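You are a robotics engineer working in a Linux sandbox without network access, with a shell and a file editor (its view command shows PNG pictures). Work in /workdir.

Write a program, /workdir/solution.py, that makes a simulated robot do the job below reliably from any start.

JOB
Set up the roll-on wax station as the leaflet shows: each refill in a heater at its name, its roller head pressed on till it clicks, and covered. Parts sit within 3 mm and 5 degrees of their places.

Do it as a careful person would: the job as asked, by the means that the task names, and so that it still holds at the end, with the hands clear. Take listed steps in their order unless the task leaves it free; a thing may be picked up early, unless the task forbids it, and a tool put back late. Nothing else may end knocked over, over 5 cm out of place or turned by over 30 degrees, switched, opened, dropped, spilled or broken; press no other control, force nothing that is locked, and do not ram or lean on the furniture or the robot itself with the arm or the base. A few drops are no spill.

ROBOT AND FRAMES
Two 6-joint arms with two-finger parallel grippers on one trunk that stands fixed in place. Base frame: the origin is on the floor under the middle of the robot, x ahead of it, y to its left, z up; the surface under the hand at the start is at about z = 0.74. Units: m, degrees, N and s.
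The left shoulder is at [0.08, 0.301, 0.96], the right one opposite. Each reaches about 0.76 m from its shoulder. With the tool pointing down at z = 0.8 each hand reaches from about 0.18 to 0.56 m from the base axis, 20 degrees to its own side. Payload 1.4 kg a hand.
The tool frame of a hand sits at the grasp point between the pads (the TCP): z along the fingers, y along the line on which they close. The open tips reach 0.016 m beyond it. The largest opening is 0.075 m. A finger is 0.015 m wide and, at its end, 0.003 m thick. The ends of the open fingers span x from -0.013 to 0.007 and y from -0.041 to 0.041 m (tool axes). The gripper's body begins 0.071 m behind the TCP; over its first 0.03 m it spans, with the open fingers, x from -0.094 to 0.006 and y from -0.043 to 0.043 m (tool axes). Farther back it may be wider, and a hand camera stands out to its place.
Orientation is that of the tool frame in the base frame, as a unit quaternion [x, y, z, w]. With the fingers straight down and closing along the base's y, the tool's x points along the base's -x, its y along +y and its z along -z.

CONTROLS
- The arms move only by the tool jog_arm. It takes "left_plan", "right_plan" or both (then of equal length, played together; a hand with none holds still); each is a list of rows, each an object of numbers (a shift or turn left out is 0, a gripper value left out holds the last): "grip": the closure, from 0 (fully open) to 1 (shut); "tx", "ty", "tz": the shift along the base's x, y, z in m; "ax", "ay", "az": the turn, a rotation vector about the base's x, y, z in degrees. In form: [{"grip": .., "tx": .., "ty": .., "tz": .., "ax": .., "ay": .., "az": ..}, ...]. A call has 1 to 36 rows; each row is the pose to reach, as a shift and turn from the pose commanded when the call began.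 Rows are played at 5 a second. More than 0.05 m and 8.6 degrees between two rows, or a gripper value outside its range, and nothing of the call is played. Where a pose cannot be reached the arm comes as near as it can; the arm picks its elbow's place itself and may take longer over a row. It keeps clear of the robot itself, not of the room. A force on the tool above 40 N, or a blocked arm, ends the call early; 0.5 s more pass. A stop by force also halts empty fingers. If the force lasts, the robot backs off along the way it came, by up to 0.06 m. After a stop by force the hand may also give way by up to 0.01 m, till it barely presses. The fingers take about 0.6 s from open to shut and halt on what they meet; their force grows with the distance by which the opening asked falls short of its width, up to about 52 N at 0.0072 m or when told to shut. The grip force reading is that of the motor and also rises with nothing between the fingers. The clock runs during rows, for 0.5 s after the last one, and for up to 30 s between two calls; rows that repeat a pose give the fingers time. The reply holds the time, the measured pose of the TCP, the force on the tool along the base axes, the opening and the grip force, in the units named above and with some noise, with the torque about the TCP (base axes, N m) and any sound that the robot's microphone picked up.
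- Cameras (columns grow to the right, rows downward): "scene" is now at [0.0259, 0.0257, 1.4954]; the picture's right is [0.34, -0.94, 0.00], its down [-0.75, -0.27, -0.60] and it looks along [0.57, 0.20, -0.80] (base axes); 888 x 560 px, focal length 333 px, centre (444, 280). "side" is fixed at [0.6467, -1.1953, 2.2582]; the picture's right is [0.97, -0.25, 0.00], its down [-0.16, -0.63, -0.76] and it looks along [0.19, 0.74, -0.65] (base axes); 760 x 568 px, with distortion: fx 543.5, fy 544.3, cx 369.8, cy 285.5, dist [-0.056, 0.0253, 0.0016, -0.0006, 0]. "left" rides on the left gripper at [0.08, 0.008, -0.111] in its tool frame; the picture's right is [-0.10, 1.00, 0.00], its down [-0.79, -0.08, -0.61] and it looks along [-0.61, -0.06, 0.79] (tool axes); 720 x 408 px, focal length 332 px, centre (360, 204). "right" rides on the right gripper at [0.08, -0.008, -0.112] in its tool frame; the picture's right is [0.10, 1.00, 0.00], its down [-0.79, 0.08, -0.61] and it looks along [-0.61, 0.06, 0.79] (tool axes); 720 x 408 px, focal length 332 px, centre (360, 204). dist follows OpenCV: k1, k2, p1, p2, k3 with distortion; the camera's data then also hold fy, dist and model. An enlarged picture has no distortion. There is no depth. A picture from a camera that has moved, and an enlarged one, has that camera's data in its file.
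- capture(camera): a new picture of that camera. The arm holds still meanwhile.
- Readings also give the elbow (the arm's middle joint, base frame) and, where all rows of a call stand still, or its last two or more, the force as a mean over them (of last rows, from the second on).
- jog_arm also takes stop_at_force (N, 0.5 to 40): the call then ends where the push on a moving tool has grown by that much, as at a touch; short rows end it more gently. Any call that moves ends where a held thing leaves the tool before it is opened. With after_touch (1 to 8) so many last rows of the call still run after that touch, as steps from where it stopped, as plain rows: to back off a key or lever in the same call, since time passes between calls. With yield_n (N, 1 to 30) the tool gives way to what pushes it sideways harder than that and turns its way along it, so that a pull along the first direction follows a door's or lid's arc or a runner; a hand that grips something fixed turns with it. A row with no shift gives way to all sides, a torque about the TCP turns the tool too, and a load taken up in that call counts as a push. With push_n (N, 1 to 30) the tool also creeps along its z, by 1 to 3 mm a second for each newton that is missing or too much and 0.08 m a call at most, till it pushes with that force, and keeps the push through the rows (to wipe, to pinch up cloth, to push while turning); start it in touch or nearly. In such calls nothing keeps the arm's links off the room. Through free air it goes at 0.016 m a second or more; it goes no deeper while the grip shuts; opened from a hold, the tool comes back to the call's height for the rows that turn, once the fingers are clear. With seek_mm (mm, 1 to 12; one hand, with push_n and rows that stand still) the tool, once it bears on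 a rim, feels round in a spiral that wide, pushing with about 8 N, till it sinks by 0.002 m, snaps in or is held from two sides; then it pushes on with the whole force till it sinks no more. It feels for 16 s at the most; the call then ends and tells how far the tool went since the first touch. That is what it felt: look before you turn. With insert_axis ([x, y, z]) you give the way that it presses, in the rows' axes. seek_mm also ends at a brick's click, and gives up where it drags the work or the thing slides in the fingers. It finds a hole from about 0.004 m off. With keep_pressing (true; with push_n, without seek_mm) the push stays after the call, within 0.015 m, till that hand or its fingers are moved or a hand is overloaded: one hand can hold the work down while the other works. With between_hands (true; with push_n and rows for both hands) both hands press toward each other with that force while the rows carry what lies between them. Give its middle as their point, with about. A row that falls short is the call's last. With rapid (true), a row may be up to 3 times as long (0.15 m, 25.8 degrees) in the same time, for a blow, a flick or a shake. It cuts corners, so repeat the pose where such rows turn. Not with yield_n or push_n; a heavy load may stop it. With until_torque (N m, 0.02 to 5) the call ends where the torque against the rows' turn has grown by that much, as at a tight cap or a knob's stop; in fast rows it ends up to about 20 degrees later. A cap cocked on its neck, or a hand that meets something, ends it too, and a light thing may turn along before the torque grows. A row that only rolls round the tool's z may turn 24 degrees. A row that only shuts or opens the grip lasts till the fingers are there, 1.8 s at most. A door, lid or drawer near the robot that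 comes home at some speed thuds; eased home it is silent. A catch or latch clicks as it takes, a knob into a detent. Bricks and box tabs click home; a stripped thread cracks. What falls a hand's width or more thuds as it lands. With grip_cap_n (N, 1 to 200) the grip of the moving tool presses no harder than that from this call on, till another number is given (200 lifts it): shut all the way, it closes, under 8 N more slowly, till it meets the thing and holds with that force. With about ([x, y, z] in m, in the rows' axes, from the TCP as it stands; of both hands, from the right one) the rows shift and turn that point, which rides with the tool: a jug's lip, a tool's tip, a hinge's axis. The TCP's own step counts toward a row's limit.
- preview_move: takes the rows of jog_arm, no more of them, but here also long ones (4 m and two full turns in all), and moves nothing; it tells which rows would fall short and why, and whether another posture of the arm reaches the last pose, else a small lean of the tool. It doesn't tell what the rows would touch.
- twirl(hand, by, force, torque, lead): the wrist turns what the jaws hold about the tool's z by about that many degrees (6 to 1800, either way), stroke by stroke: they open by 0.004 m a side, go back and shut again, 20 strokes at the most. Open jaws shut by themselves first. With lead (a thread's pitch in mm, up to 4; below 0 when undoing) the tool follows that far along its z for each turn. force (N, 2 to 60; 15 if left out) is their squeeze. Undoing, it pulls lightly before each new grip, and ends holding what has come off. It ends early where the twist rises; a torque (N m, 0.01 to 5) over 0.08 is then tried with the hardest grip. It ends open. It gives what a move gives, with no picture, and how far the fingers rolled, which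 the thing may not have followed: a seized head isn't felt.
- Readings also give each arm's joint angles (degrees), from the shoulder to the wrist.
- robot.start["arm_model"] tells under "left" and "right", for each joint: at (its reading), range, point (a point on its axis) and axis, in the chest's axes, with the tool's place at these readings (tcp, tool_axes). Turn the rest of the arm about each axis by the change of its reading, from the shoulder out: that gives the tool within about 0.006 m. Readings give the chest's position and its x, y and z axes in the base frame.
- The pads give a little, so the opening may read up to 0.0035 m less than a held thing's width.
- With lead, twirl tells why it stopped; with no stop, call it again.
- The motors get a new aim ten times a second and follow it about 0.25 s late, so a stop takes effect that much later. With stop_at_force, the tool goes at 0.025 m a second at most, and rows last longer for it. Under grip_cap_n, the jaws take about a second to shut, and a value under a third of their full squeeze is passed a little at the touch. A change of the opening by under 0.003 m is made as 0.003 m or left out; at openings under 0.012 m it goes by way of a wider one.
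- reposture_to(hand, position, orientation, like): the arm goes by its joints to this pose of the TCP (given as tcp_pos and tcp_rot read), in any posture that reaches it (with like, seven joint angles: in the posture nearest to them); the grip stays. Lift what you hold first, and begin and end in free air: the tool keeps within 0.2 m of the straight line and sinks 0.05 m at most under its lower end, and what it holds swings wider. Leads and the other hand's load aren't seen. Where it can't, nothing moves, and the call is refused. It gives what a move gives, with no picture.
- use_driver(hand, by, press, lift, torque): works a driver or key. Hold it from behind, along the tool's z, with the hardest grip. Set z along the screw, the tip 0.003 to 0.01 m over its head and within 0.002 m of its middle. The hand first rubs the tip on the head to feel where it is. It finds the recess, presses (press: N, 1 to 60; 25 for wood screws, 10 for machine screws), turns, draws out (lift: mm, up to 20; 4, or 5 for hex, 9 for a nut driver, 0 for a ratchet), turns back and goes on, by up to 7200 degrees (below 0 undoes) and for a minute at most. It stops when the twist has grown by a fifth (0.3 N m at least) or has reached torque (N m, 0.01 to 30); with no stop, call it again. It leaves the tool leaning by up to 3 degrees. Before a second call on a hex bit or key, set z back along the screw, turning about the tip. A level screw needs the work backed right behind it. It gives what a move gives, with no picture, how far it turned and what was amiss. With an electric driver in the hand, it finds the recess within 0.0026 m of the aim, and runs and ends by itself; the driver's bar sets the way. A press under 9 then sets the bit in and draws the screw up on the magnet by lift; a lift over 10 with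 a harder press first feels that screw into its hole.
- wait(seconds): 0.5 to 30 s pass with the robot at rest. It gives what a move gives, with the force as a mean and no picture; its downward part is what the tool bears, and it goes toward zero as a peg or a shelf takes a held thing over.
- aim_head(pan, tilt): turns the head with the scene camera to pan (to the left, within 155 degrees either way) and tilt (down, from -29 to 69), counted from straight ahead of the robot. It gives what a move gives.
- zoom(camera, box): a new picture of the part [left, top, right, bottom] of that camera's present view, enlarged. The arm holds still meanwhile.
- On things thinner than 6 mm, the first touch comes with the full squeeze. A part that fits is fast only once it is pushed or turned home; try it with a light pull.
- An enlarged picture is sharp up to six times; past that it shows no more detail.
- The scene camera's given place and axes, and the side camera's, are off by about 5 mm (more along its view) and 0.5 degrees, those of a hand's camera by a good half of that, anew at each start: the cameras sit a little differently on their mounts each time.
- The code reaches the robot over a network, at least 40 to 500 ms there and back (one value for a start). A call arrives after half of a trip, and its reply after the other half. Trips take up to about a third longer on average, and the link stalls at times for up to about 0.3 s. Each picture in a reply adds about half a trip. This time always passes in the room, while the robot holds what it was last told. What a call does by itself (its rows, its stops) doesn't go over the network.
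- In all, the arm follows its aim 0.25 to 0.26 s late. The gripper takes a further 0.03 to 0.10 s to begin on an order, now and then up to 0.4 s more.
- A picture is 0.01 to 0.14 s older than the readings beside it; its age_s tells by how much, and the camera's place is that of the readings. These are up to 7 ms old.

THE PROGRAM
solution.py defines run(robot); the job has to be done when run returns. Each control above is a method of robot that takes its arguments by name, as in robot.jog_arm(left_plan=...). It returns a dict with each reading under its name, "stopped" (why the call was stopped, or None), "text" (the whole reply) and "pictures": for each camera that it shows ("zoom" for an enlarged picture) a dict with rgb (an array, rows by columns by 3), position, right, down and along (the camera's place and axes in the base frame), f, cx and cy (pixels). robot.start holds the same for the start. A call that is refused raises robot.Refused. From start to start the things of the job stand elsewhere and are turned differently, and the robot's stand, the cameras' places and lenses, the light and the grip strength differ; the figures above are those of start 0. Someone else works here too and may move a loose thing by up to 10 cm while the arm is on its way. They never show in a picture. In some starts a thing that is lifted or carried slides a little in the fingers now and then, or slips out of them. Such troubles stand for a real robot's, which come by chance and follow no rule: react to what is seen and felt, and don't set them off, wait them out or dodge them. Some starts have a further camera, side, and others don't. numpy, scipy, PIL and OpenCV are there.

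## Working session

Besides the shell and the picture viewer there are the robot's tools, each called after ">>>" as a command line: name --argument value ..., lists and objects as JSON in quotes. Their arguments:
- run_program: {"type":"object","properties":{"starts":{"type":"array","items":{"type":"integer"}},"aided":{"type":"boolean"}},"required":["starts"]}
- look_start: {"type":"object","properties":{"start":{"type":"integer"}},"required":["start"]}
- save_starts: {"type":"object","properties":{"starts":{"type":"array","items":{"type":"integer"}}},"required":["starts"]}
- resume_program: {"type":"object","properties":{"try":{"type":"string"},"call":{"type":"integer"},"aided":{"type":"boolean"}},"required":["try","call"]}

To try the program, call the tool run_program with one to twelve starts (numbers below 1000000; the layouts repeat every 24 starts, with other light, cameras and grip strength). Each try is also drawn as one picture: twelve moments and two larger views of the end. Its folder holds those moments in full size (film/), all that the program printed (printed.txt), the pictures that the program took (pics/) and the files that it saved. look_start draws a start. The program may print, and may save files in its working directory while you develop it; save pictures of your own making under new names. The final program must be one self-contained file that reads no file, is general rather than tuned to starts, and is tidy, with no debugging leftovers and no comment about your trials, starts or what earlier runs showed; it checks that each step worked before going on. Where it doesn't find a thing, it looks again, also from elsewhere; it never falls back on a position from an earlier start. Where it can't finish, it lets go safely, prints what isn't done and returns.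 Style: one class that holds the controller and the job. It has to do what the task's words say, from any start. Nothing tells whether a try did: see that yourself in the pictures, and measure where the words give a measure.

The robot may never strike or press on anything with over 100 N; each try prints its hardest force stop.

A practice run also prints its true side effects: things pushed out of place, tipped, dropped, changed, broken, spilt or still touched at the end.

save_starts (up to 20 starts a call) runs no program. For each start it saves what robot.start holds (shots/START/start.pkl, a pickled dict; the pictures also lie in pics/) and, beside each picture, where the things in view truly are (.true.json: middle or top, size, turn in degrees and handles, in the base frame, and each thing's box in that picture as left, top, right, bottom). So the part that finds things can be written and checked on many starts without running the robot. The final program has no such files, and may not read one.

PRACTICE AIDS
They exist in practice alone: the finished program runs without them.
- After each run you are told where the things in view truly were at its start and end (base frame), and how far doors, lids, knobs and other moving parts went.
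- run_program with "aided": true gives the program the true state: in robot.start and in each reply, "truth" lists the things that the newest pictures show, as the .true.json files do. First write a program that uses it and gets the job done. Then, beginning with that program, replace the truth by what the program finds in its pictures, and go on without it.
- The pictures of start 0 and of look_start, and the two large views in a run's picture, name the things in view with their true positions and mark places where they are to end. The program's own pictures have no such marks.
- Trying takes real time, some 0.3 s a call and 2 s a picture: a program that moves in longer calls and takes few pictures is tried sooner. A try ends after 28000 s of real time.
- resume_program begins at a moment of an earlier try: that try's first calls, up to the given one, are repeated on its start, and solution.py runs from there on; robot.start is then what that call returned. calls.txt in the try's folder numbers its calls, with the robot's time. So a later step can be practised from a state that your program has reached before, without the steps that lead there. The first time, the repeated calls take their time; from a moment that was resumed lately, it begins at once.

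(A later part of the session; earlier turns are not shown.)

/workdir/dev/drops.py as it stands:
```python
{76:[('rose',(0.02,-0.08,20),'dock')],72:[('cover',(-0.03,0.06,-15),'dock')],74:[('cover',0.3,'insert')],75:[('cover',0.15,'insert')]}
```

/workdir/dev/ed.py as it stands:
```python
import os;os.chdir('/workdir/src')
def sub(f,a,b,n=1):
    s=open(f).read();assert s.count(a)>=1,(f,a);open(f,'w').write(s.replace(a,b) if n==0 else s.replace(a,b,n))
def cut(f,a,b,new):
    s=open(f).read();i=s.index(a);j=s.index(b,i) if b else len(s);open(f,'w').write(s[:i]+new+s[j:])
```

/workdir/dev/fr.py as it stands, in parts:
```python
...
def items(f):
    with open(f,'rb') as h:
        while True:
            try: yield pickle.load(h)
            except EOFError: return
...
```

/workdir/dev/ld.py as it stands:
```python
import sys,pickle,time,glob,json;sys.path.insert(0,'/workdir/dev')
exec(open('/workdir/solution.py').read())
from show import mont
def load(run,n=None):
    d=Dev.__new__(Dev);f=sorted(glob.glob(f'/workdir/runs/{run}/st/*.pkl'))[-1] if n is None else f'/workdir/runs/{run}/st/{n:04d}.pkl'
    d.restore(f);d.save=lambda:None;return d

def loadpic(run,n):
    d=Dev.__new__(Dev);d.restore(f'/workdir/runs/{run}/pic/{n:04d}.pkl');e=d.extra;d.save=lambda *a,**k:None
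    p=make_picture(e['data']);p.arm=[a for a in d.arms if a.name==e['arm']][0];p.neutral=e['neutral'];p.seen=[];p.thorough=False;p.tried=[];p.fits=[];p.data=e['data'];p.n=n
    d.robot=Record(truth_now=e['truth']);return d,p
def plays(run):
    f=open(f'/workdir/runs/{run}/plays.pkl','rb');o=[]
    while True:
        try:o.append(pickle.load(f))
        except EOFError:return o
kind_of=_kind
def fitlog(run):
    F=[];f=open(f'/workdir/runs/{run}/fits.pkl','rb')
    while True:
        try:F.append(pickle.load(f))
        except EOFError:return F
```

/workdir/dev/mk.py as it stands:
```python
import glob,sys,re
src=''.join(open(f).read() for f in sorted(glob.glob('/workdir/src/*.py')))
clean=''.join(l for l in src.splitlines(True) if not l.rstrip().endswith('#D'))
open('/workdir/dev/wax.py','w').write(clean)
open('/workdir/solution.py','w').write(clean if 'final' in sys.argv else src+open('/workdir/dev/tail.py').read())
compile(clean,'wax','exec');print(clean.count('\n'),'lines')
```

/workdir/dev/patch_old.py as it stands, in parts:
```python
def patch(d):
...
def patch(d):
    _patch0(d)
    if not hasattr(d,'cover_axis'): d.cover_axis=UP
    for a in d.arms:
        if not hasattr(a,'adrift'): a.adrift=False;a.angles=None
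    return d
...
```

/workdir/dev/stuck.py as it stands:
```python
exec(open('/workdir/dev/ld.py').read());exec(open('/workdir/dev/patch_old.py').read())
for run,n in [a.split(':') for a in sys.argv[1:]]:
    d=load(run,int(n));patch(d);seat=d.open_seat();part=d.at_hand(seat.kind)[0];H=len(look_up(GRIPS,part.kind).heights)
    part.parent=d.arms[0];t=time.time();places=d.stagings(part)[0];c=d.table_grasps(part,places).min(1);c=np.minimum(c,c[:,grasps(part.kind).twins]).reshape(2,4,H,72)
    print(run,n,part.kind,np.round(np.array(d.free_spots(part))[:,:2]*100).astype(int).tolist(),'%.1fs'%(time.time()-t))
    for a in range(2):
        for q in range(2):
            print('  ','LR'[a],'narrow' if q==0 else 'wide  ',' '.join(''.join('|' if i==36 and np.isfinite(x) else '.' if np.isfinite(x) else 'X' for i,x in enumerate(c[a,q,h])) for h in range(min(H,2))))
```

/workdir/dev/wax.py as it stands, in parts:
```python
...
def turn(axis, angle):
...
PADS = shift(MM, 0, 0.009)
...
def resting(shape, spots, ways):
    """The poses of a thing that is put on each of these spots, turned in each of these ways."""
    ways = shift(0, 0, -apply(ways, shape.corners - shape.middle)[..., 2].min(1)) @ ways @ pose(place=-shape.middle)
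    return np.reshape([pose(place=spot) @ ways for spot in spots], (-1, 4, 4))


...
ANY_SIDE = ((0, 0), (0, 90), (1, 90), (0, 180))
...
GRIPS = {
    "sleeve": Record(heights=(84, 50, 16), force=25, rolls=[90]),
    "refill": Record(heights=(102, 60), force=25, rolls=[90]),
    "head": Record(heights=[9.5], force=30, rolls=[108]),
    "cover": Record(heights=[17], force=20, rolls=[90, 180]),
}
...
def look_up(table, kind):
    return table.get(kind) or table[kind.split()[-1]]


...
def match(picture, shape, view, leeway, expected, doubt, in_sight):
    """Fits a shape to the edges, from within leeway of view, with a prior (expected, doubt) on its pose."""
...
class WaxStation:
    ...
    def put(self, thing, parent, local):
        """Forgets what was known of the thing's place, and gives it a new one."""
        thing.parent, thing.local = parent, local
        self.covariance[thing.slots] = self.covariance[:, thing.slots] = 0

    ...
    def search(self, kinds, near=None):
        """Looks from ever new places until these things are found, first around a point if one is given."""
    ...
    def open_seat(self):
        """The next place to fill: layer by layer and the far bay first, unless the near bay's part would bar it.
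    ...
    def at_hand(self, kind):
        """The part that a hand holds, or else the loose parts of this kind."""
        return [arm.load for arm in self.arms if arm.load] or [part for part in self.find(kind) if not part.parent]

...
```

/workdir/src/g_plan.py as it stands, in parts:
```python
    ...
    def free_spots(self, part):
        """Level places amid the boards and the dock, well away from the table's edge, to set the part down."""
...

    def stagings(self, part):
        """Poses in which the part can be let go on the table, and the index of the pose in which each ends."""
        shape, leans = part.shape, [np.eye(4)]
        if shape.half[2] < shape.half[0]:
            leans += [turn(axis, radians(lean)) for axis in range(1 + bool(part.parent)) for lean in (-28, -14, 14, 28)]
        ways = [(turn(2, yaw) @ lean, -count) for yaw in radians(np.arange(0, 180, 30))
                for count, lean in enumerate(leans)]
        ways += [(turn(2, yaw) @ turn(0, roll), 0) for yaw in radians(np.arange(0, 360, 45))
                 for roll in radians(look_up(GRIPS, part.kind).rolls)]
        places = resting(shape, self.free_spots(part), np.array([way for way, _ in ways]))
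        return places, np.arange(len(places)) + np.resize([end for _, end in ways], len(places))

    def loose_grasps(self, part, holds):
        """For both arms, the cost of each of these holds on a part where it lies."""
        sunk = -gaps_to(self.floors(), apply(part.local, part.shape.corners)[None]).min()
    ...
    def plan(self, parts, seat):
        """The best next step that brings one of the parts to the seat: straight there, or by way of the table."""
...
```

```bash
cd /workdir/src && python3 - <<'E'
exec(open('../dev/ed.py').read())
cut('g_plan.py','    def stagings(self','        places = resting(shape, self.free_spots(part), np.array','''    def stagings(self, part):
        """Poses in which the part can be let go on the table, and the index of the pose in which each ends.

        One that is in the hand already may sit there in any way, and has more of them.
        """
        shape, leans = part.shape, [np.eye(4)]
        if shape.half[2] < shape.half[0]:
            leans += [turn(axis, radians(lean)) for axis in range(1 + bool(part.parent)) for lean in (-28, -14, 14, 28)]
        sides = {(0, roll) for roll in look_up(GRIPS, part.kind).rolls} | set(ANY_SIDE[2:] if part.parent else ())
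        ways = [(turn(2, yaw) @ lean, -count) for yaw in radians(np.arange(0, 180, 30))
                for count, lean in enumerate(leans)]
        ways += [(turn(2, yaw) @ turn(axis, radians(angle)), 0) for yaw in radians(np.arange(0, 360, 45))
                 for axis, angle in sorted(sides)]
''')
E
cd ..; python3 dev/mk.py; OMP_NUM_THREADS=1 python3 dev/stuck.py 043_start76:102 043_start76:176 043_start76:293 043_start76:459 028_start8:$(ls runs/028_start8/st | head -1 | sed 's/^0*//;s/.pkl//')
cat > /tmp/t.py <<'E'
exec(open('/workdir/dev/ld.py').read());exec(open('/workdir/dev/patch_old.py').read())
for n in (102,176,293,459):
  for ang in (-35,-70,60):
    d=load('043_start76',n);patch(d);d.robot=Record(truth_now=[]);seat=d.open_seat();print('--',ang)
    s=d.plan(d.at_hand(seat.kind),seat);arm,part=s.arm,s.part
    d.put(part,arm,PADS@turn(1,radians(ang))@inv(PADS)@inv(s.grasp));arm.load=part;arm.misses=3;arm.joints=arm.command=arm.rest
    for _ in range(4):
        s=d.plan([part],seat)
        if s.final: break
        arm.load=None;d.put(part,None,s.place@s.flip);seat.detours+=1
E
OMP_NUM_THREADS=1 python3 /tmp/t.py | cut -d' ' -f2,4-
```

```text
2001 lines
043_start76 102 sleeve [[40, 2], [48, 2], [56, 1], [42, -35]] 4.1s
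   L narrow ....................................|................................... ....................................|...................................
   L wide   ....................................|................................... ....................................|...................................
   R narrow ....................................|................................... ....................................|...................................
   R wide   ....................................|................................... ....................................|...................................
043_start76 176 honey refill [[42, 3], [50, 2], [59, 4], [34, 2], [43, -35], [43, 28]] 3.9s
   L narrow ....................................|................................... ....................................|...................................
   L wide   ....................................|................................... ....................................|...................................
   R narrow ....................................|................................... ....................................|...................................
   R wide   ....................................|................................... ....................................|...................................
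043_start76 293 wide head [[43, 3], [59, 4], [35, 2], [51, 2], [41, -40], [43, 30]] 4.6s
   L narrow ....................................|...................................
   L wide   ....................................|...................................
   R narrow ....................................|...................................
   R wide   ....................................|...................................
043_start76 459 cover [[43, 3], [59, 4], [35, 2], [51, 2], [41, -28], [37, 29], [47, -34]] 6.4s
   L narrow ....................................|...................................
   L wide   ....................................|...................................
   R narrow ....................................|...................................
   R wide   ....................................|...................................
028_start8 51 sleeve [[41, 0], [40, 8]] 3.1s
   L narrow ....................................|................................... ....................................|...................................
   L wide   ....................................|................................... ....................................|...................................
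   R narrow ....................................|................................... ....................................|...................................
   R wide   ....................................|................................... ....................................|...................................
-35
347s] sleeve [46. 29. 75.] up 1.0 left FINAL cost 1.4 w35 tilt pick 45 put 45
347s] sleeve [32. 43. 99.] up 0.8 left stage [40.  2. 74.] cost 1.7 w35 tilt pick 43 put 10
347s] sleeve [40.  2. 74.] up 1.0 right FINAL cost 0.2 w35 tilt pick 5 put 5
-70
347s] sleeve [46. 29. 75.] up 1.0 left FINAL cost 1.4 w35 tilt pick 45 put 45
347s] sleeve [ 34.  42. 101.] up 0.4 left stage [40.  2. 74.] cost 1.8 w35 tilt pick 43 put -25
347s] sleeve [40.  2. 74.] up 1.0 right FINAL cost 0.2 w35 tilt pick 5 put 5
60
347s] sleeve [46. 29. 75.] up 1.0 left FINAL cost 1.4 w35 tilt pick 45 put 45
347s] sleeve [ 25.  46. 101.] up 0.5 left stage [36. -2. 77.] cost 3.3 w35 tilt pick 43 put 15
347s] sleeve [36. -2. 77.] up 0.0 left FINAL cost 1.8 w35 tilt pick -40 put 50
-35
456s] honey refill [ 54. -27.  75.] up 1.0 right FINAL cost 1.0 w25 tilt pick 35 put 35
456s] honey refill [ 37. -40.  96.] up 0.7 right stage [34.  2. 74.] cost 2.5 w25 tilt pick 46 put 0
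456s] honey refill [34.  2. 74.] up 1.0 right FINAL cost 1.0 w25 tilt pick 35 put 35
-70
456s] honey refill [ 54. -27.  75.] up 1.0 right FINAL cost 1.0 w25 tilt pick 35 put 35
456s] honey refill [ 40. -39. 102.] up 0.2 right stage [ 43. -35.  75.] cost 2.7 w25 tilt pick 46 put -35
456s] honey refill [ 43. -35.  75.] up 1.0 right FINAL cost 1.0 w25 tilt pick 35 put 35
60
456s] honey refill [ 54. -27.  75.] up 1.0 right FINAL cost 1.0 w25 tilt pick 35 put 35
456s] honey refill [ 24. -47.  97.] up 0.7 right stage [46. -1. 76.] cost 4.5 w25 tilt pick 46 put 5
456s] honey refill [46. -1. 76.] up 0.0 right FINAL cost 3.1 w25 tilt pick -35 put 55
-35
641s] wide head [ 38. -46.  76.] up -0.3 right stage [ 40. -40.  75.] cost 3.0 w49 tilt pick -28 put 52
641s] wide head [ 31. -44. 103.] up 1.0 right stage [34.  2. 75.] cost 2.5 w49 tilt pick 46 put 17
641s] wide head [34.  2. 75.] up 0.9 right stage [36.  2. 75.] cost 3.2 w49 tilt pick -2 put -2
641s] wide head [36.  2. 75.] up 0.9 right stage [36.  2. 75.] cost 3.9 w49 tilt pick -2 put -2
641s] wide head [36.  2. 75.] up 0.9 right stage [36.  2. 75.] cost 4.6 w49 tilt pick -2 put -2
-70
641s] wide head [ 38. -46.  76.] up -0.3 right stage [ 40. -40.  75.] cost 3.0 w49 tilt pick -28 put 52
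641s] wide head [ 31. -43. 103.] up 0.8 right stage [35.  2. 74.] cost 2.5 w49 tilt pick 46 put -4
641s] wide head [35.  2. 74.] up 1.0 right stage [35.  2. 74.] cost 3.2 w49 tilt pick -1 put -1
641s] wide head [35.  2. 74.] up 1.0 right stage [35.  2. 74.] cost 3.9 w49 tilt pick -1 put -1
641s] wide head [35.  2. 74.] up 1.0 right stage [35.  2. 74.] cost 4.6 w49 tilt pick -1 put -1
60
641s] wide head [ 38. -46.  76.] up -0.3 right stage [ 40. -40.  75.] cost 3.0 w49 tilt pick -28 put 52
641s] wide head [ 30. -44. 104.] up -0.1 right stage [ 41. -39.  76.] cost 4.6 w49 tilt pick 46 put 32
641s] wide head [ 41. -39.  76.] up -0.3 right stage [ 40. -40.  75.] cost 3.6 w49 tilt pick -38 put 42
641s] wide head [ 40. -40.  75.] up 0.9 right stage [36.  2. 75.] cost 3.9 w49 tilt pick 2 put 2
641s] wide head [36.  2. 75.] up 0.9 right stage [36.  2. 75.] cost 4.6 w49 tilt pick -2 put -2
-35
937s] cover [35. 14. 75.] up 1.0 right FINAL cost 1.0 w25 tilt pick 31 put 30
937s] cover [ 32. -43. 102.] up 0.6 right stage [ 41. -28.  75.] cost 2.4 w25 tilt pick 46 put -5
937s] cover [ 41. -28.  75.] up 1.0 right FINAL cost 0.9 w25 tilt pick 30 put 30
-70
937s] cover [35. 14. 75.] up 1.0 right FINAL cost 1.0 w25 tilt pick 31 put 30
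937s] cover [ 32. -43. 103.] up 0.1 right stage [ 42. -28.  76.] cost 2.4 w25 tilt pick 46 put -12
937s] cover [ 42. -28.  76.] up 0.9 right FINAL cost 1.2 w25 tilt pick 58 put 30
60
937s] cover [35. 14. 75.] up 1.0 right FINAL cost 1.0 w25 tilt pick 31 put 30
937s] cover [ 30. -44. 102.] up 0.7 right stage [ 46. -34.  76.] cost 2.8 w25 tilt pick 46 put 62
937s] cover [ 46. -34.  76.] up 0.9 right FINAL cost 0.8 w25 tilt pick 2 put 30
```

```bash
cd /workdir && echo '{}' > dev/drops.py && cat > dev/rate.py <<'E'
import sys,re,glob,collections
for g in sys.argv[1:]:
  S=collections.defaultdict(list)
  for f in sorted(glob.glob(f'/workdir/runs/{g}/log.txt')):
    k=None
    for l in open(f):
        m=re.match(r'\[(\d+) \d+s\] plan (.*?) \[.*(left|right) (FINAL|stage).*w(\d+) tilt pick (\S+) put (\S+)',l)
        if m and m[4]=='FINAL': k=m[2].split()[-1];S[k].append('')
        m=re.search(r'straight \[(.*?)\](.*)',l)
        if m and k and not re.search(r't1\d\d',m[2]): S[k][-1]+='+' if float(m[1].split()[2])<dict(sleeve=20.5,refill=84.5,head=5.5,cover=2.5)[k] else '-'
  print(g,{k:dict(collections.Counter(v)) for k,v in S.items()})
E
rm -rf runs/01* runs/02[0-7]*; du -sh runs
```

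```text
8.4G	runs
```

>>> run_program --starts '[73,77,78,79,80,83]' --aided true

```text
start 73: the program ran to its end; ended at 957 s after 574 calls; force stops 0; side effects: none; picture: runs/044_start73/film.png
truly, at the start (base frame, m): wax heater dock middle [0.543, -0.067, 0.759], turned -1.0 degrees; heater sleeve middle [0.465, 0.336, 0.798], turned -57.0 degrees; honey wax refill middle [0.573, -0.293, 0.807], turned -77.0 degrees; roller cover middle [0.407, 0.356, 0.757], turned 77.0 degrees; heater sleeve middle [0.51, 0.22, 0.798], turned 14.0 degrees; rose wax refill middle [0.549, -0.369, 0.807], turned 121.0 degrees; roller cover middle [0.418, 0.238, 0.76], turned 80.0 degrees; heater sleeve middle [0.691, 0.293, 0.769], turned 101.0 degrees; aloe wax refill middle [0.553, -0.456, 0.807], turned -101.0 degrees; roller cover middle [0.415, 0.117, 0.76], turned -29.0 degrees; wide roller head middle [0.442, -0.473, 0.759], turned 30.0 degrees; medium roller head middle [0.455, -0.328, 0.759], turned 51.0 degrees; narrow roller head middle [0.403, -0.41, 0.753], turned -38.0 degrees; right wax station board middle [0.539, -0.388, 0.748], turned -77.0 degrees; left wax station board middle [0.516, 0.211, 0.744], turned -89.0 degrees
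truly, at the end (base frame, m): wax heater dock middle [0.538, -0.063, 0.759], turned 0.0 degrees; heater sleeve middle [0.539, -0.057, 0.804], turned 0.0 degrees; honey wax refill middle [0.452, -0.056, 0.825], turned 0.0 degrees; roller cover middle [0.452, -0.057, 0.902], turned 2.0 degrees; heater sleeve middle [0.624, -0.057, 0.804], turned 0.0 degrees; rose wax refill middle [0.539, -0.057, 0.825], turned -180.0 degrees; roller cover middle [0.625, -0.057, 0.902], turned 0.0 degrees; heater sleeve middle [0.453, -0.057, 0.804], turned 0.0 degrees; aloe wax refill middle [0.625, -0.057, 0.825], turned 0.0 degrees; roller cover middle [0.539, -0.056, 0.902], turned 0.0 degrees; wide roller head middle [0.452, -0.056, 0.893], turned -179.0 degrees; medium roller head middle [0.539, -0.057, 0.893], turned 0.0 degrees; narrow roller head middle [0.625, -0.057, 0.893], turned 0.0 degrees; right wax station board middle [0.539, -0.388, 0.748], turned -77.0 degrees; left wax station board middle [0.516, 0.211, 0.744], turned -89.0 degrees
[509 842s] SETBACK the right arm does not reach
[574 957s] end [4, 4, 4] cpu 128.0

start 77: the program ran to its end; ended at 1221 s after 555 calls; force stops 0; side effects: none; picture: runs/044_start77/film.png
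truly, at the start (base frame, m): wax heater dock middle [0.551, -0.092, 0.759], turned -150.0 degrees; heater sleeve middle [0.507, 0.356, 0.798], turned -10.0 degrees; honey wax refill middle [0.609, -0.293, 0.807], turned -89.0 degrees; roller cover middle [0.561, 0.292, 0.76], turned 100.0 degrees; heater sleeve middle [0.581, 0.145, 0.798], turned 104.0 degrees; rose wax refill middle [0.565, -0.349, 0.807], turned 11.0 degrees; roller cover middle [0.492, 0.253, 0.76], turned -8.0 degrees; heater sleeve middle [0.504, 0.111, 0.798], turned 142.0 degrees; aloe wax refill middle [0.611, -0.463, 0.807], turned -89.0 degrees; roller cover middle [0.455, 0.204, 0.757], turned 168.0 degrees; wide roller head middle [0.552, -0.435, 0.759], turned 126.0 degrees; medium roller head middle [0.504, -0.295, 0.763], turned -89.0 degrees; narrow roller head middle [0.458, -0.344, 0.759], turned 101.0 degrees; right wax station board middle [0.555, -0.379, 0.748], turned -89.0 degrees
truly, at the end (base frame, m): wax heater dock middle [0.549, -0.09, 0.759], turned -148.0 degrees; heater sleeve middle [0.481, -0.14, 0.804], turned -148.0 degrees; honey wax refill middle [0.625, -0.05, 0.825], turned -147.0 degrees; roller cover middle [0.625, -0.051, 0.902], turned 33.0 degrees; heater sleeve middle [0.553, -0.095, 0.804], turned 32.0 degrees; rose wax refill middle [0.552, -0.094, 0.825], turned 32.0 degrees; roller cover middle [0.552, -0.093, 0.902], turned 32.0 degrees; heater sleeve middle [0.625, -0.05, 0.804], turned 32.0 degrees; aloe wax refill middle [0.482, -0.141, 0.825], turned -148.0 degrees; roller cover middle [0.481, -0.14, 0.903], turned 33.0 degrees; wide roller head middle [0.625, -0.05, 0.893], turned -147.0 degrees; medium roller head middle [0.552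, -0.094, 0.893], turned -148.0 degrees; narrow roller head middle [0.481, -0.14, 0.894], turned 32.0 degrees; right wax station board middle [0.555, -0.379, 0.748], turned -89.0 degrees
truly, parts that move: nail bar stool seat turns from 0 (shut) to 360 (open) degrees: 0 at the start, 0 to 0 on the way, 0 at the end
[555 1220s] end [4, 4, 4] cpu 294.2

start 78: the program ran to its end; ended at 1143 s after 557 calls; force stops 0; side effects: none; picture: runs/044_start78/film.png
truly, at the start (base frame, m): wax heater dock middle [0.469, -0.094, 0.759], turned -163.0 degrees; heater sleeve middle [0.634, 0.122, 0.757], turned -100.0 degrees; honey wax refill middle [0.533, -0.289, 0.807], turned -92.0 degrees; roller cover middle [0.397, 0.279, 0.76], turned -134.0 degrees; heater sleeve middle [0.511, 0.242, 0.798], turned 0.0 degrees; rose wax refill middle [0.531, -0.374, 0.807], turned -92.0 degrees; roller cover middle [0.428, 0.196, 0.76], turned 116.0 degrees; heater sleeve middle [0.522, 0.152, 0.798], turned 69.0 degrees; aloe wax refill middle [0.529, -0.459, 0.807], turned -92.0 degrees; roller cover middle [0.361, 0.169, 0.76], turned -158.0 degrees; wide roller head middle [0.367, -0.453, 0.759], turned 76.0 degrees; medium roller head middle [0.47, -0.287, 0.759], turned -68.0 degrees; narrow roller head middle [0.462, -0.433, 0.759], turned -79.0 degrees; right wax station board middle [0.476, -0.372, 0.748], turned -92.0 degrees; left wax station board middle [0.488, 0.271, 0.744], turned -98.0 degrees
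truly, at the end (base frame, m): wax heater dock middle [0.469, -0.094, 0.759], turned -163.0 degrees; heater sleeve middle [0.388, -0.125, 0.804], turned -163.0 degrees; honey wax refill middle [0.553, -0.074, 0.825], turned -162.0 degrees; roller cover middle [0.47, -0.098, 0.902], turned -163.0 degrees; heater sleeve middle [0.552, -0.074, 0.804], turned 17.0 degrees; rose wax refill middle [0.471, -0.098, 0.825], turned 17.0 degrees; roller cover middle [0.388, -0.125, 0.902], turned 18.0 degrees; heater sleeve middle [0.471, -0.099, 0.804], turned 17.0 degrees; aloe wax refill middle [0.388, -0.124, 0.825], turned 17.0 degrees; roller cover middle [0.553, -0.074, 0.902], turned -162.0 degrees; wide roller head middle [0.553, -0.074, 0.893], turned 19.0 degrees; medium roller head middle [0.471, -0.098, 0.893], turned -163.0 degrees; narrow roller head middle [0.388, -0.124, 0.893], turned -162.0 degrees; right wax station board middle [0.476, -0.372, 0.748], turned -92.0 degrees; left wax station board middle [0.488, 0.271, 0.744], turned -98.0 degrees
[557 1143s] end [4, 4, 4] cpu 425.6

start 79: the program ran to its end; ended at 1060 s after 541 calls; force stops 0; side effects: none; picture: runs/044_start79/film.png
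truly, at the start (base frame, m): wax heater dock middle [0.536, -0.015, 0.759], turned 10.0 degrees; heater sleeve middle [0.625, 0.47, 0.798], turned 23.0 degrees; honey wax refill middle [0.555, -0.19, 0.807], turned -87.0 degrees; roller cover middle [0.398, 0.379, 0.758], turned -55.0 degrees; heater sleeve middle [0.54, 0.415, 0.798], turned 148.0 degrees; rose wax refill middle [0.56, -0.275, 0.807], turned -87.0 degrees; roller cover middle [0.449, 0.306, 0.76], turned -18.0 degrees; heater sleeve middle [0.562, 0.256, 0.798], turned -105.0 degrees; aloe wax refill middle [0.565, -0.36, 0.807], turned -87.0 degrees; roller cover middle [0.407, 0.231, 0.757], turned 4.0 degrees; wide roller head middle [0.423, -0.345, 0.759], turned -6.0 degrees; medium roller head middle [0.514, -0.231, 0.759], turned 94.0 degrees; narrow roller head middle [0.455, -0.281, 0.763], turned -87.0 degrees; left wax station board middle [0.528, 0.333, 0.744], turned -85.0 degrees; right wax station board middle [0.505, -0.278, 0.748], turned -87.0 degrees
truly, at the end (base frame, m): wax heater dock middle [0.536, -0.015, 0.759], turned 10.0 degrees; heater sleeve middle [0.451, -0.023, 0.804], turned 10.0 degrees; honey wax refill middle [0.45, -0.022, 0.825], turned -170.0 degrees; roller cover middle [0.451, -0.025, 0.903], turned 9.0 degrees; heater sleeve middle [0.619, 0.006, 0.804], turned -170.0 degrees; rose wax refill middle [0.536, -0.008, 0.825], turned -170.0 degrees; roller cover middle [0.619, 0.005, 0.902], turned -169.0 degrees; heater sleeve middle [0.536, -0.008, 0.804], turned -170.0 degrees; aloe wax refill middle [0.62, 0.006, 0.825], turned -170.0 degrees; roller cover middle [0.536, -0.009, 0.902], turned 9.0 degrees; wide roller head middle [0.451, -0.023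, 0.894], turned -171.0 degrees; medium roller head middle [0.536, -0.008, 0.893], turned -171.0 degrees; narrow roller head middle [0.62, 0.006, 0.893], turned 11.0 degrees; right wax station board middle [0.505, -0.278, 0.748], turned -87.0 degrees; left wax station board middle [0.528, 0.333, 0.744], turned -85.0 degrees
truly, parts that move: pink mailer front wall turns from 90 (shut) to 0 (open) degrees: 0 at the start, 0 to 0 on the way, 0 at the end; nail bar stool seat turns from 0 (shut) to 360 (open) degrees: 0 at the start, 0 to 0 on the way, 0 at the end
[140 299s] SETBACK the aloe refill lies otherwise than it seemed
[192 394s] SETBACK the right arm does not reach
[312 605s] SETBACK the medium head does not sit in its place
[384 745s] STOP stopped in row 6 (right hand): the held thing left the tool; the commanded pose is now the measured one
[384 745s] PRESS TROUBLE the right arm was stopped in row 6 (right hand): the held thing left the tool; the commanded pose is now the measured one
[541 1060s] end [4, 4, 4] cpu 141.4

start 80: the program ran to its end; ended at 1021 s after 510 calls; force stops 0; side effects: none; picture: runs/044_start80/film.png
truly, at the start (base frame, m): wax heater dock middle [0.504, 0.03, 0.759], turned 95.0 degrees; heater sleeve middle [0.588, 0.424, 0.798], turned -62.0 degrees; honey wax refill middle [0.545, -0.174, 0.807], turned -91.0 degrees; roller cover middle [0.459, 0.409, 0.76], turned -117.0 degrees; heater sleeve middle [0.345, 0.351, 0.795], turned 42.0 degrees; rose wax refill middle [0.544, -0.259, 0.807], turned -91.0 degrees; roller cover middle [0.478, 0.341, 0.76], turned 80.0 degrees; heater sleeve middle [0.473, 0.25, 0.798], turned -143.0 degrees; aloe wax refill middle [0.493, -0.365, 0.807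], turned 97.0 degrees; roller cover middle [0.388, 0.201, 0.76], turned 9.0 degrees; wide roller head middle [0.418, -0.282, 0.759], turned 151.0 degrees; medium roller head middle [0.46, -0.18, 0.759], turned 100.0 degrees; narrow roller head middle [0.337, -0.219, 0.751], turned -179.0 degrees; left wax station board middle [0.483, 0.325, 0.744], turned -87.0 degrees; right wax station board middle [0.489, -0.259, 0.748], turned -91.0 degrees
truly, at the end (base frame, m): wax heater dock middle [0.504, 0.03, 0.759], turned 95.0 degrees; heater sleeve middle [0.49, 0.114, 0.804], turned -85.0 degrees; honey wax refill middle [0.505, -0.054, 0.825], turned -86.0 degrees; roller cover middle [0.497, 0.029, 0.903], turned -85.0 degrees; heater sleeve middle [0.497, 0.029, 0.804], turned -85.0 degrees; rose wax refill middle [0.497, 0.028, 0.825], turned -85.0 degrees; roller cover middle [0.489, 0.113, 0.902], turned -86.0 degrees; heater sleeve middle [0.505, -0.055, 0.804], turned 94.0 degrees; aloe wax refill middle [0.489, 0.113, 0.825], turned 95.0 degrees; roller cover middle [0.505, -0.055, 0.902], turned -85.0 degrees; wide roller head middle [0.505, -0.054, 0.893], turned 95.0 degrees; medium roller head middle [0.497, 0.028, 0.894], turned 95.0 degrees; narrow roller head middle [0.489, 0.113, 0.893], turned 94.0 degrees; left wax station board middle [0.483, 0.325, 0.744], turned -87.0 degrees; right wax station board middle [0.489, -0.259, 0.748], turned -91.0 degrees
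[510 1021s] end [4, 4, 4] cpu 152.0

start 83: the program ran to its end; ended at 978 s after 502 calls; force stops 0; side effects: none; picture: runs/044_start83/film.png
truly, at the start (base frame, m): wax heater dock middle [0.448, 0.007, 0.759], turned -155.0 degrees; heater sleeve middle [0.622, 0.239, 0.795], turned 51.0 degrees; honey wax refill middle [0.552, -0.221, 0.807], turned -91.0 degrees; roller cover middle [0.367, 0.416, 0.757], turned 157.0 degrees; heater sleeve middle [0.485, 0.281, 0.798], turned 90.0 degrees; rose wax refill middle [0.507, -0.307, 0.807], turned -59.0 degrees; roller cover middle [0.437, 0.275, 0.76], turned -87.0 degrees; heater sleeve middle [0.375, 0.241, 0.798], turned 37.0 degrees; aloe wax refill middle [0.474, -0.389, 0.807], turned 128.0 degrees; roller cover middle [0.436, 0.166, 0.76], turned -151.0 degrees; wide roller head middle [0.359, -0.357, 0.751], turned 89.0 degrees; medium roller head middle [0.337, -0.278, 0.751], turned -46.0 degrees; narrow roller head middle [0.431, -0.308, 0.759], turned -1.0 degrees; left wax station board middle [0.487, 0.277, 0.744], turned -87.0 degrees; right wax station board middle [0.496, -0.306, 0.748], turned -91.0 degrees
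truly, at the end (base frame, m): wax heater dock middle [0.448, 0.007, 0.759], turned -155.0 degrees; heater sleeve middle [0.373, -0.033, 0.804], turned 25.0 degrees; honey wax refill middle [0.527, 0.037, 0.825], turned -156.0 degrees; roller cover middle [0.374, -0.033, 0.902], turned 25.0 degrees; heater sleeve middle [0.451, 0.002, 0.804], turned -155.0 degrees; rose wax refill middle [0.451, 0.002, 0.825], turned 25.0 degrees; roller cover middle [0.526, 0.037, 0.902], turned -155.0 degrees; heater sleeve middle [0.527, 0.037, 0.804], turned 25.0 degrees; aloe wax refill middle [0.374, -0.032, 0.825], turned -155.0 degrees; roller cover middle [0.452, 0.002, 0.902], turned 24.0 degrees; wide roller head middle [0.527, 0.037, 0.893], turned -154.0 degrees; medium roller head middle [0.451, 0.002, 0.893], turned -155.0 degrees; narrow roller head middle [0.374, -0.032, 0.893], turned -154.0 degrees; right wax station board middle [0.496, -0.306, 0.748], turned -91.0 degrees; left wax station board middle [0.487, 0.277, 0.744], turned -87.0 degrees
[502 978s] end [4, 4, 4] cpu 153.8
```

```bash
cd /workdir && python3 dev/rate.py '04[34]*'; cat > dev/dockmove.py <<'E'
exec(open('/workdir/dev/ld.py').read())
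import re
for g in sys.argv[1:]:
  for r in sorted(glob.glob(f'/workdir/runs/{g}/fits.pkl')):
    run=r.split('/')[3];last=None;L=[l for l in open(f'/workdir/runs/{run}/log.txt') if l[0]=='[']
    for e in fitlog(run):
        t=[t for t in e['truth'] if 'dock' in t['name']]
        if not t: continue
        c=np.array(t[0]['centre'])
        if last is not None and norm(c-last)>.0012:
            before=[l for l in L if int(l[1:].split()[0])<=e['n']]
            print(run,e['n'],(c-last)*1000,[l for l in before if ' plan ' in l][-1].strip()[-75:],'|',before[-1].strip()[:110])
        last=c
E
python3 dev/dockmove.py '04[34]*' '03[0-3]*' '029*'; for a in "73 490 512" "79 172 194" "79 290 316"; do set -- $a; grep -v "adopt?\|      pic" runs/044_start$1/log.txt | awk -F'[][ ]' -v A=$2 -v B=$3 '/^\[/{n=$2} n>=A && n<=B' | cut -c1-170; done
```

```text
04[34]* {'sleeve': {'+': 21}, 'refill': {'+': 21, '': 2}, 'head': {'+': 21}, 'cover': {'+': 20, '': 1, '-+': 1}}
044_start73 73 [-5.  4.  0.] lan sleeve [49. 23. 75.] up 1.0 left FINAL cost 2.1 w35 tilt pick 55 put 55 | [72 127s]    blind [-5.5  5.5  1.9] [0.7 1.8 0. ] lag [-0.3  1.2 -0.4  1.1 -0.4  0.1] T[0.625, -0.057, 0.806] 
044_start77 91 [-2.  2.  0.] lan sleeve [50. 12. 75.] up 1.0 left FINAL cost 2.0 w59 tilt pick 50 put 50 | [90 380s]    blind [-1.1 -4.1  2.9] [-1.  -0.1  0.3] lag [ 0.1  0.9 -0.2  2.   0.4 -0.2] T[0.624, -0.051, 0.80
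033_start55 90 [1. 1. 0.] lan sleeve [52. 44. 75.] up 1.0 left FINAL cost 1.7 w35 tilt pick 50 put 50 | [89 268s]    blind [-1.7  3.7  6.9] [-0.3  1.3  0.6] lag [-0.6  1.2  0.7  1.7 -0.3 -0.5] T[0.615, 0.008, 0.81]
[492 809s]    hover [ 1.2 -1.  45.4] [-0.9 -0.3 -0.2] lag [-0.3 -1.3  0.1 -0.3 -0.1 -0.3] T[0.624, -0.055, 0.947] y0 t0
[499 818s]    ready [2.1 inf 2.1 inf] [5.  9.9] [ 4.6  5.4 23.5] [-9.9  4.5 -0.5] lag [-0.1  1.  -0.7  0.1  0.2 -0.3] T[0.618, -0.062, 0.925] y-1 t11
[502 833s]    blind [-1.6  1.1  2.1] [ 0.1  0.7 -0.3] lag [ 0.2  0.2 -0.4  1.7  0.5 -0.3] T[0.625, -0.057, 0.902] y0 t0
[504 833s]    straight [-1.   0.6  0.6] [-0.2 -0.8 -2. ] lag [ 0.2  0.2 -0.3  1.7  0.5 -0.3] T[0.625, -0.057, 0.902] y0 t0
[507 837s]    sits? [-0.6 -0.5  1.2] [-0.2 -0.4] T[0.625, -0.057, 0.902] y0 t0
[507 837s] plan cover [40. 13. 75.] up 1.0 right FINAL cost 1.2 w25 tilt pick 32 put 30
[509 842s] reconsider cover 0.96/1.00 m54 > 0.96/1.00 m54 c0.57 dz1.00
[509 842s] SETBACK the right arm does not reach
[511 846s] plan cover [40. 12. 75.] up 1.0 left FINAL cost 1.6 w25 tilt pick 49 put 45
[176 365s]    hover [  8.6   1.7 102.7] [-0.2 -1.3  0.6] lag [ 0.3  2.2 -4.5  1.8 -0.9 -0.2] T[0.612, 0.004, 0.927] y-170 t1
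[181 371s]    ready [0.2 inf 0.2 inf] [5.  8.9] [ -3.6  -3.3 101. ] [-8.9  5.1 -0.4] lag [-0.1 -1.8 -0.8 -1.3 -0.3 -0.4] T[0.617, 0.002, 0.925] y-170 t10
[182 377s]    blind [ 9.4  2.5 59.2] [ 0.6 -2.6  0. ] lag [ 0.3  0.8 -1.1  2.3  0.3 -0.1] T[0.615, 0.005, 0.885] y-170 t1
[184 377s]    straight [ 2.2  0.1 59.8] [ 1.2 -3.1 -0.2] lag [ 0.3  0.8 -1.   2.2  0.2 -0. ] T[0.615, 0.005, 0.885] y-170 t1
[185 381s]    down [2.8 2.8 1.5] [ 0.3 -0.7 -0.1] lag [-0.1 -1.4  0.3 -0.4  0.3  0.3] T[0.615, 0.004, 0.827] y-170 t3
[188 384s]    sits? [-0.1  0.2  0.9] [0.  0.2] T[0.619, 0.006, 0.825] y-171 t0
[188 384s] plan rose refill [ 57. -25.  75.] up 1.0 right FINAL cost 0.9 w25 tilt pick 21 put 35
[190 391s] reconsider rose refill 0.94/0.82 m77 > 0.94/0.85 m81 c0.54 dz1.00
[192 394s] SETBACK the right arm does not reach
[194 398s] plan rose refill [ 56. -26.  75.] up 1.0 right stage [ 46. -17.  75.] cost 2.7 w49 tilt pick 13 put 15
[290 564s]    sits? [0.1 0.1 4. ] [ 0.7 -1. ] T[0.619, 0.005, 0.897] y10 t1
[290 564s] pressing left 3.1 26.3 41.4 -30.0
[295 578s]    ready [-2.3 -2.7 -4.5]
[297 582s]    push 4 [-2.6 -0.9 -1.1] [-0.1  2.9  1.5  3.3  1.3 -1. ] 5.2 T[0.619, 0.004, 0.897] y10 t1
[298 583s]    push 8 [-2.2 -2.4 -0.4] [-0.1  4.8  2.2  6.5  2.  -1.4] 5.0 T[0.62, 0.004, 0.896] y10 t2
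[299 585s]    push 12 [-1.8 -1.9  0.5] [-0.   6.3  3.4  9.   2.8 -1.7] 4.9 T[0.621, 0.004, 0.896] y10 t3
[300 587s] TEXT ['heard: snap'] {'heard': 'snap'}
[300 587s]    push 16 [-1.3  1.   2. ] [-0.1  8.   4.2 11.7  3.5 -2.1] 4.8 T[0.621, 0.004, 0.893] y10 t0
[301 589s]    push 0 [-0.9 -1.6  1.4] [ 0.  -0.9 -0.7  0.3 -0.3  0.1] 5.5 T[0.62, 0.005, 0.893] y10 t0
[312 605s] SETBACK the medium head does not sit in its place
```

```bash
cd /workdir && cp solution.py dev/bak/ctx12_dev.py && python3 dev/mk.py final && wc -l solution.py && awk 'length>120' solution.py | wc -l && grep -n "#D\|note(\|sys\.\|open(\|truth" solution.py | head -20; python3 -c "import ast;ast.parse(open('solution.py').read())"; cat src/j_run.py
```

```text
2001 lines
2001 solution.py
0
    # The job

    def seat_in(self, bay):
        """The next place to fill in a bay, or None if it is full."""
        stack = self.stacks[bay]
        if len(stack) == len(STACKS[bay]):
            return None
        kind = STACKS[bay][len(stack)]
        parent, spot = (stack[-1], (0, 0)) if stack else (self.find("dock")[0], (BAYS[bay] * MM, 6 * MM))
        how = look_up(FITS, parent.kind)
        seat = self.seats.setdefault((bay, kind), Record(bay=bay, kind=kind, how=how, local=shift(*spot, how.seat * MM),
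                                                         penalty=0, pressed=0, detours=0, setbacks=0, delay=0))
        seat.parent = parent
        return seat

    def open_seat(self):
        """The next place to fill: layer by layer and the far bay first, unless the near bay's part would bar it.

        A place whose part cannot be had for now lets the others go first.
        """
        bays = sorted(range(3), key=lambda each: -self.find("dock")[0].local[0, 0] * BAYS[each])
        far, _, near = seats = [self.seat_in(bay) for bay in bays]
        seat = min(filter(None, seats), key=lambda each: len(self.stacks[each.bay]) + each.delay, default=None)
        if far and not far.delay and seat is near:
            home = self.where(seat.parent) @ seat.local
            boxes = [(home @ frame, half) for frame, half in SHAPES[KINDS[seat.kind][0]].boxes]
            if self.last_grasps(far, boxes).min() > self.last_grasps(far).min() + 3:
                return far
        return seat

    def inspect(self, thing, arm=None, wanted=lambda: True):
        """Looks closely at a thing, from up to three sides till it is as wanted. Tells whether it was seen."""
        middle, earlier, seen = apply(self.where(thing), thing.shape.middle[None])[0], [], False
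        arm = arm or self.lookout(middle)
        self.park(self.other(arm))
        for slant in (45, 30, 45):
            if any(self.aim(arm, middle, reach + norm(thing.shape.half), earlier, slant) for reach in (0.24, 0.32)):
                self.track(self.photograph(arm))
                seen |= thing in self.track(self.photograph(arm, thing)).seen
                if seen and wanted():
                    break
        thing.lost = not seen
        return seen

    def sits(self, part, seat, arm, height):
        """Looks whether a part that no hand touches is over its seat, and less than that height above it."""
        def as_wanted():
            astray = self.astray(part, seat)
            self.note("   sits?", astray, np.degrees(part.local[:2, 2]), self.truth_of(part))  #D
            return norm(astray[:2]) < 5 and -4 < astray[2] < height and norm(part.local[:2, 2]) < radians(8)

        self.loosen(part, self.wobble(part, part, (1, 1, 3), 2))
        return (part in self.oversee(arm, part).seen and as_wanted()
                or self.inspect(part, arm, as_wanted) and as_wanted())

    def confirm(self, part, seat, arm, flip=np.eye(4)):
        """Makes sure that a part that has left the hand is home, and presses a head; else it counts as loose again."""
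        part.home = seat.local @ flip
        self.straighten()
        self.put(part, seat.parent, part.home @ shift(0, 0, 0.003 * ("head" in part.kind)))
        done = self.sits(part, seat, arm, seat.how.placed)
        if done and "head" in part.kind:
            for _ in range(3):
                try:
                    self.press(part, seat)
                except Setback:
                    self.note("PRESS TROUBLE", sys.exc_info()[1], loud=True)  #D
                    self.recover()
                done = self.clicked or self.sits(part, seat, arm, 0.7)
                if done or part.lost:
                    break
        if not done:
            self.detach(part)
            raise Setback(f"the {part.kind} does not sit in its place")
        part.lost = False
        self.stacks[seat.bay].append(part)

    def refresh(self):
        """Finds again what was not where it had been."""
        dock = self.find("dock")[0]
        self.straighten()
        if any(thing.lost for thing in sum(self.stacks, [dock])):
            self.searching = True
            if not self.inspect(dock):
                self.follow_dock(dock)
            self.searching = False
        for stack in self.stacks:
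            while stack and stack[-1].lost and not self.inspect(stack[-1]):
                self.detach(stack.pop())
            for part in stack:
                part.lost = False
        for thing in list(self.things):
            if thing.lost and thing.parent is None and thing in self.things:
                self.forget(thing)
                self.search([thing.kind] * (thing.kind not in FITTINGS), thing.local[:3, 3])

    def advance(self, seat):
        """Takes one part one step toward the seat."""
        self.clicked = False
        if not self.at_hand(seat.kind):
            if seat.setbacks % 2 == 0:
                self.things.append(self.new_thing(seat.kind))
                return self.confirm(self.things[-1], seat, self.arms[0])
            self.search([seat.kind])
            if not self.at_hand(seat.kind):
                seat.delay += 1
                raise Setback(f"no {seat.kind} is to be found")
        step = self.plan(self.at_hand(seat.kind), seat)
        alike = np.outer([arm is step.arm for arm in self.arms], np.exp(-grasp_distances(seat.kind, step.grasp) ** 2))
        try:
            if not step.arm.load:
                self.pick(step)
        except Setback:
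            step.part.penalty = step.part.penalty + alike
            raise
        if not step.final:
            seat.detours += 1
            return self.set_down(step)
        seat.penalty = seat.penalty + alike + alike[:, grasps(seat.kind).twins]
        step.arm.misses += 1
        try:
            self.insert(step, seat)
        except Setback as trouble:
            self.note("TROUBLE", trouble, loud=True)  #D
            if self.clicked and step.arm.load:
                self.let_go(step.arm)
            if step.arm.load or norm(self.astray(step.part, seat)[:2]) > 15:
                raise trouble
            self.recover()
        self.confirm(step.part, seat, step.arm, step.flip)

    def at_hand(self, kind):
        """The part that a hand holds, or else the loose parts of this kind."""
        return [arm.load for arm in self.arms if arm.load] or [part for part in self.find(kind) if not part.parent]

    def recover(self):
        """Brings the hands clear after a setback."""
        self.searching = False
        for arm in self.arms:
            with suppress(Setback):
                if arm.load:
                    self.lift_clear(arm)
                elif abs(arm.joints - arm.rest).max() > radians(6):
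                    self.let_go(arm)

    def put_away(self, arm):
        """Sets down what the hand holds, wherever there is room."""
        part = arm.load
        if part:
            places = self.stagings(part)[0]
            costs = self.table_grasps(part, places)
            step = len(places) and self.cheapest(part, self.first_grasps(part), costs, places, False)
            if not step or np.isinf(step.cost):
                raise Setback(f"there is no room to set the {part.kind} down")
            self.set_down(step)

    def assemble(self):
        """Fills seat after seat, and looks the stacks over at the end."""
        checked = False
        for _ in range(MOST_STEPS):
            seat = None
            try:
                self.refresh()
                seat = self.open_seat()
                if not any(arm.load and not (seat and arm.load.kind == seat.kind) for arm in self.arms):
                    if seat:
                        checked = False
                        self.advance(seat)
                    elif checked:
                        return
                    else:
                        checked = all([self.inspect(stack[-1]) for stack in self.stacks])
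                else:
                    self.put_away(self.arms[self.arms[0].load is None])
            except Setback as trouble:
                self.note("SETBACK", trouble, loud=True)  #D
                self.recover()
                if seat:
                    seat.setbacks += 1
                    if seat.setbacks > MOST_SETBACKS:
                        raise
        raise Setback("too many steps went wrong")

    def run(self):
        try:
            self.survey()
            self.assemble()
        except Setback as trouble:
            print(f"Stopped, since {trouble}.")
        for arm in self.arms:
            for action in (self.put_away, self.park):
                with suppress(Setback):
                    action(arm)
        for stack, kinds in zip(self.stacks, STACKS):
            if len(stack) < len(kinds):
                print(f"Not done at the {kinds[1].split()[0]} bay: {', '.join(kinds[len(stack):])}.")


def run(robot):
    WaxStation(robot).run()
```

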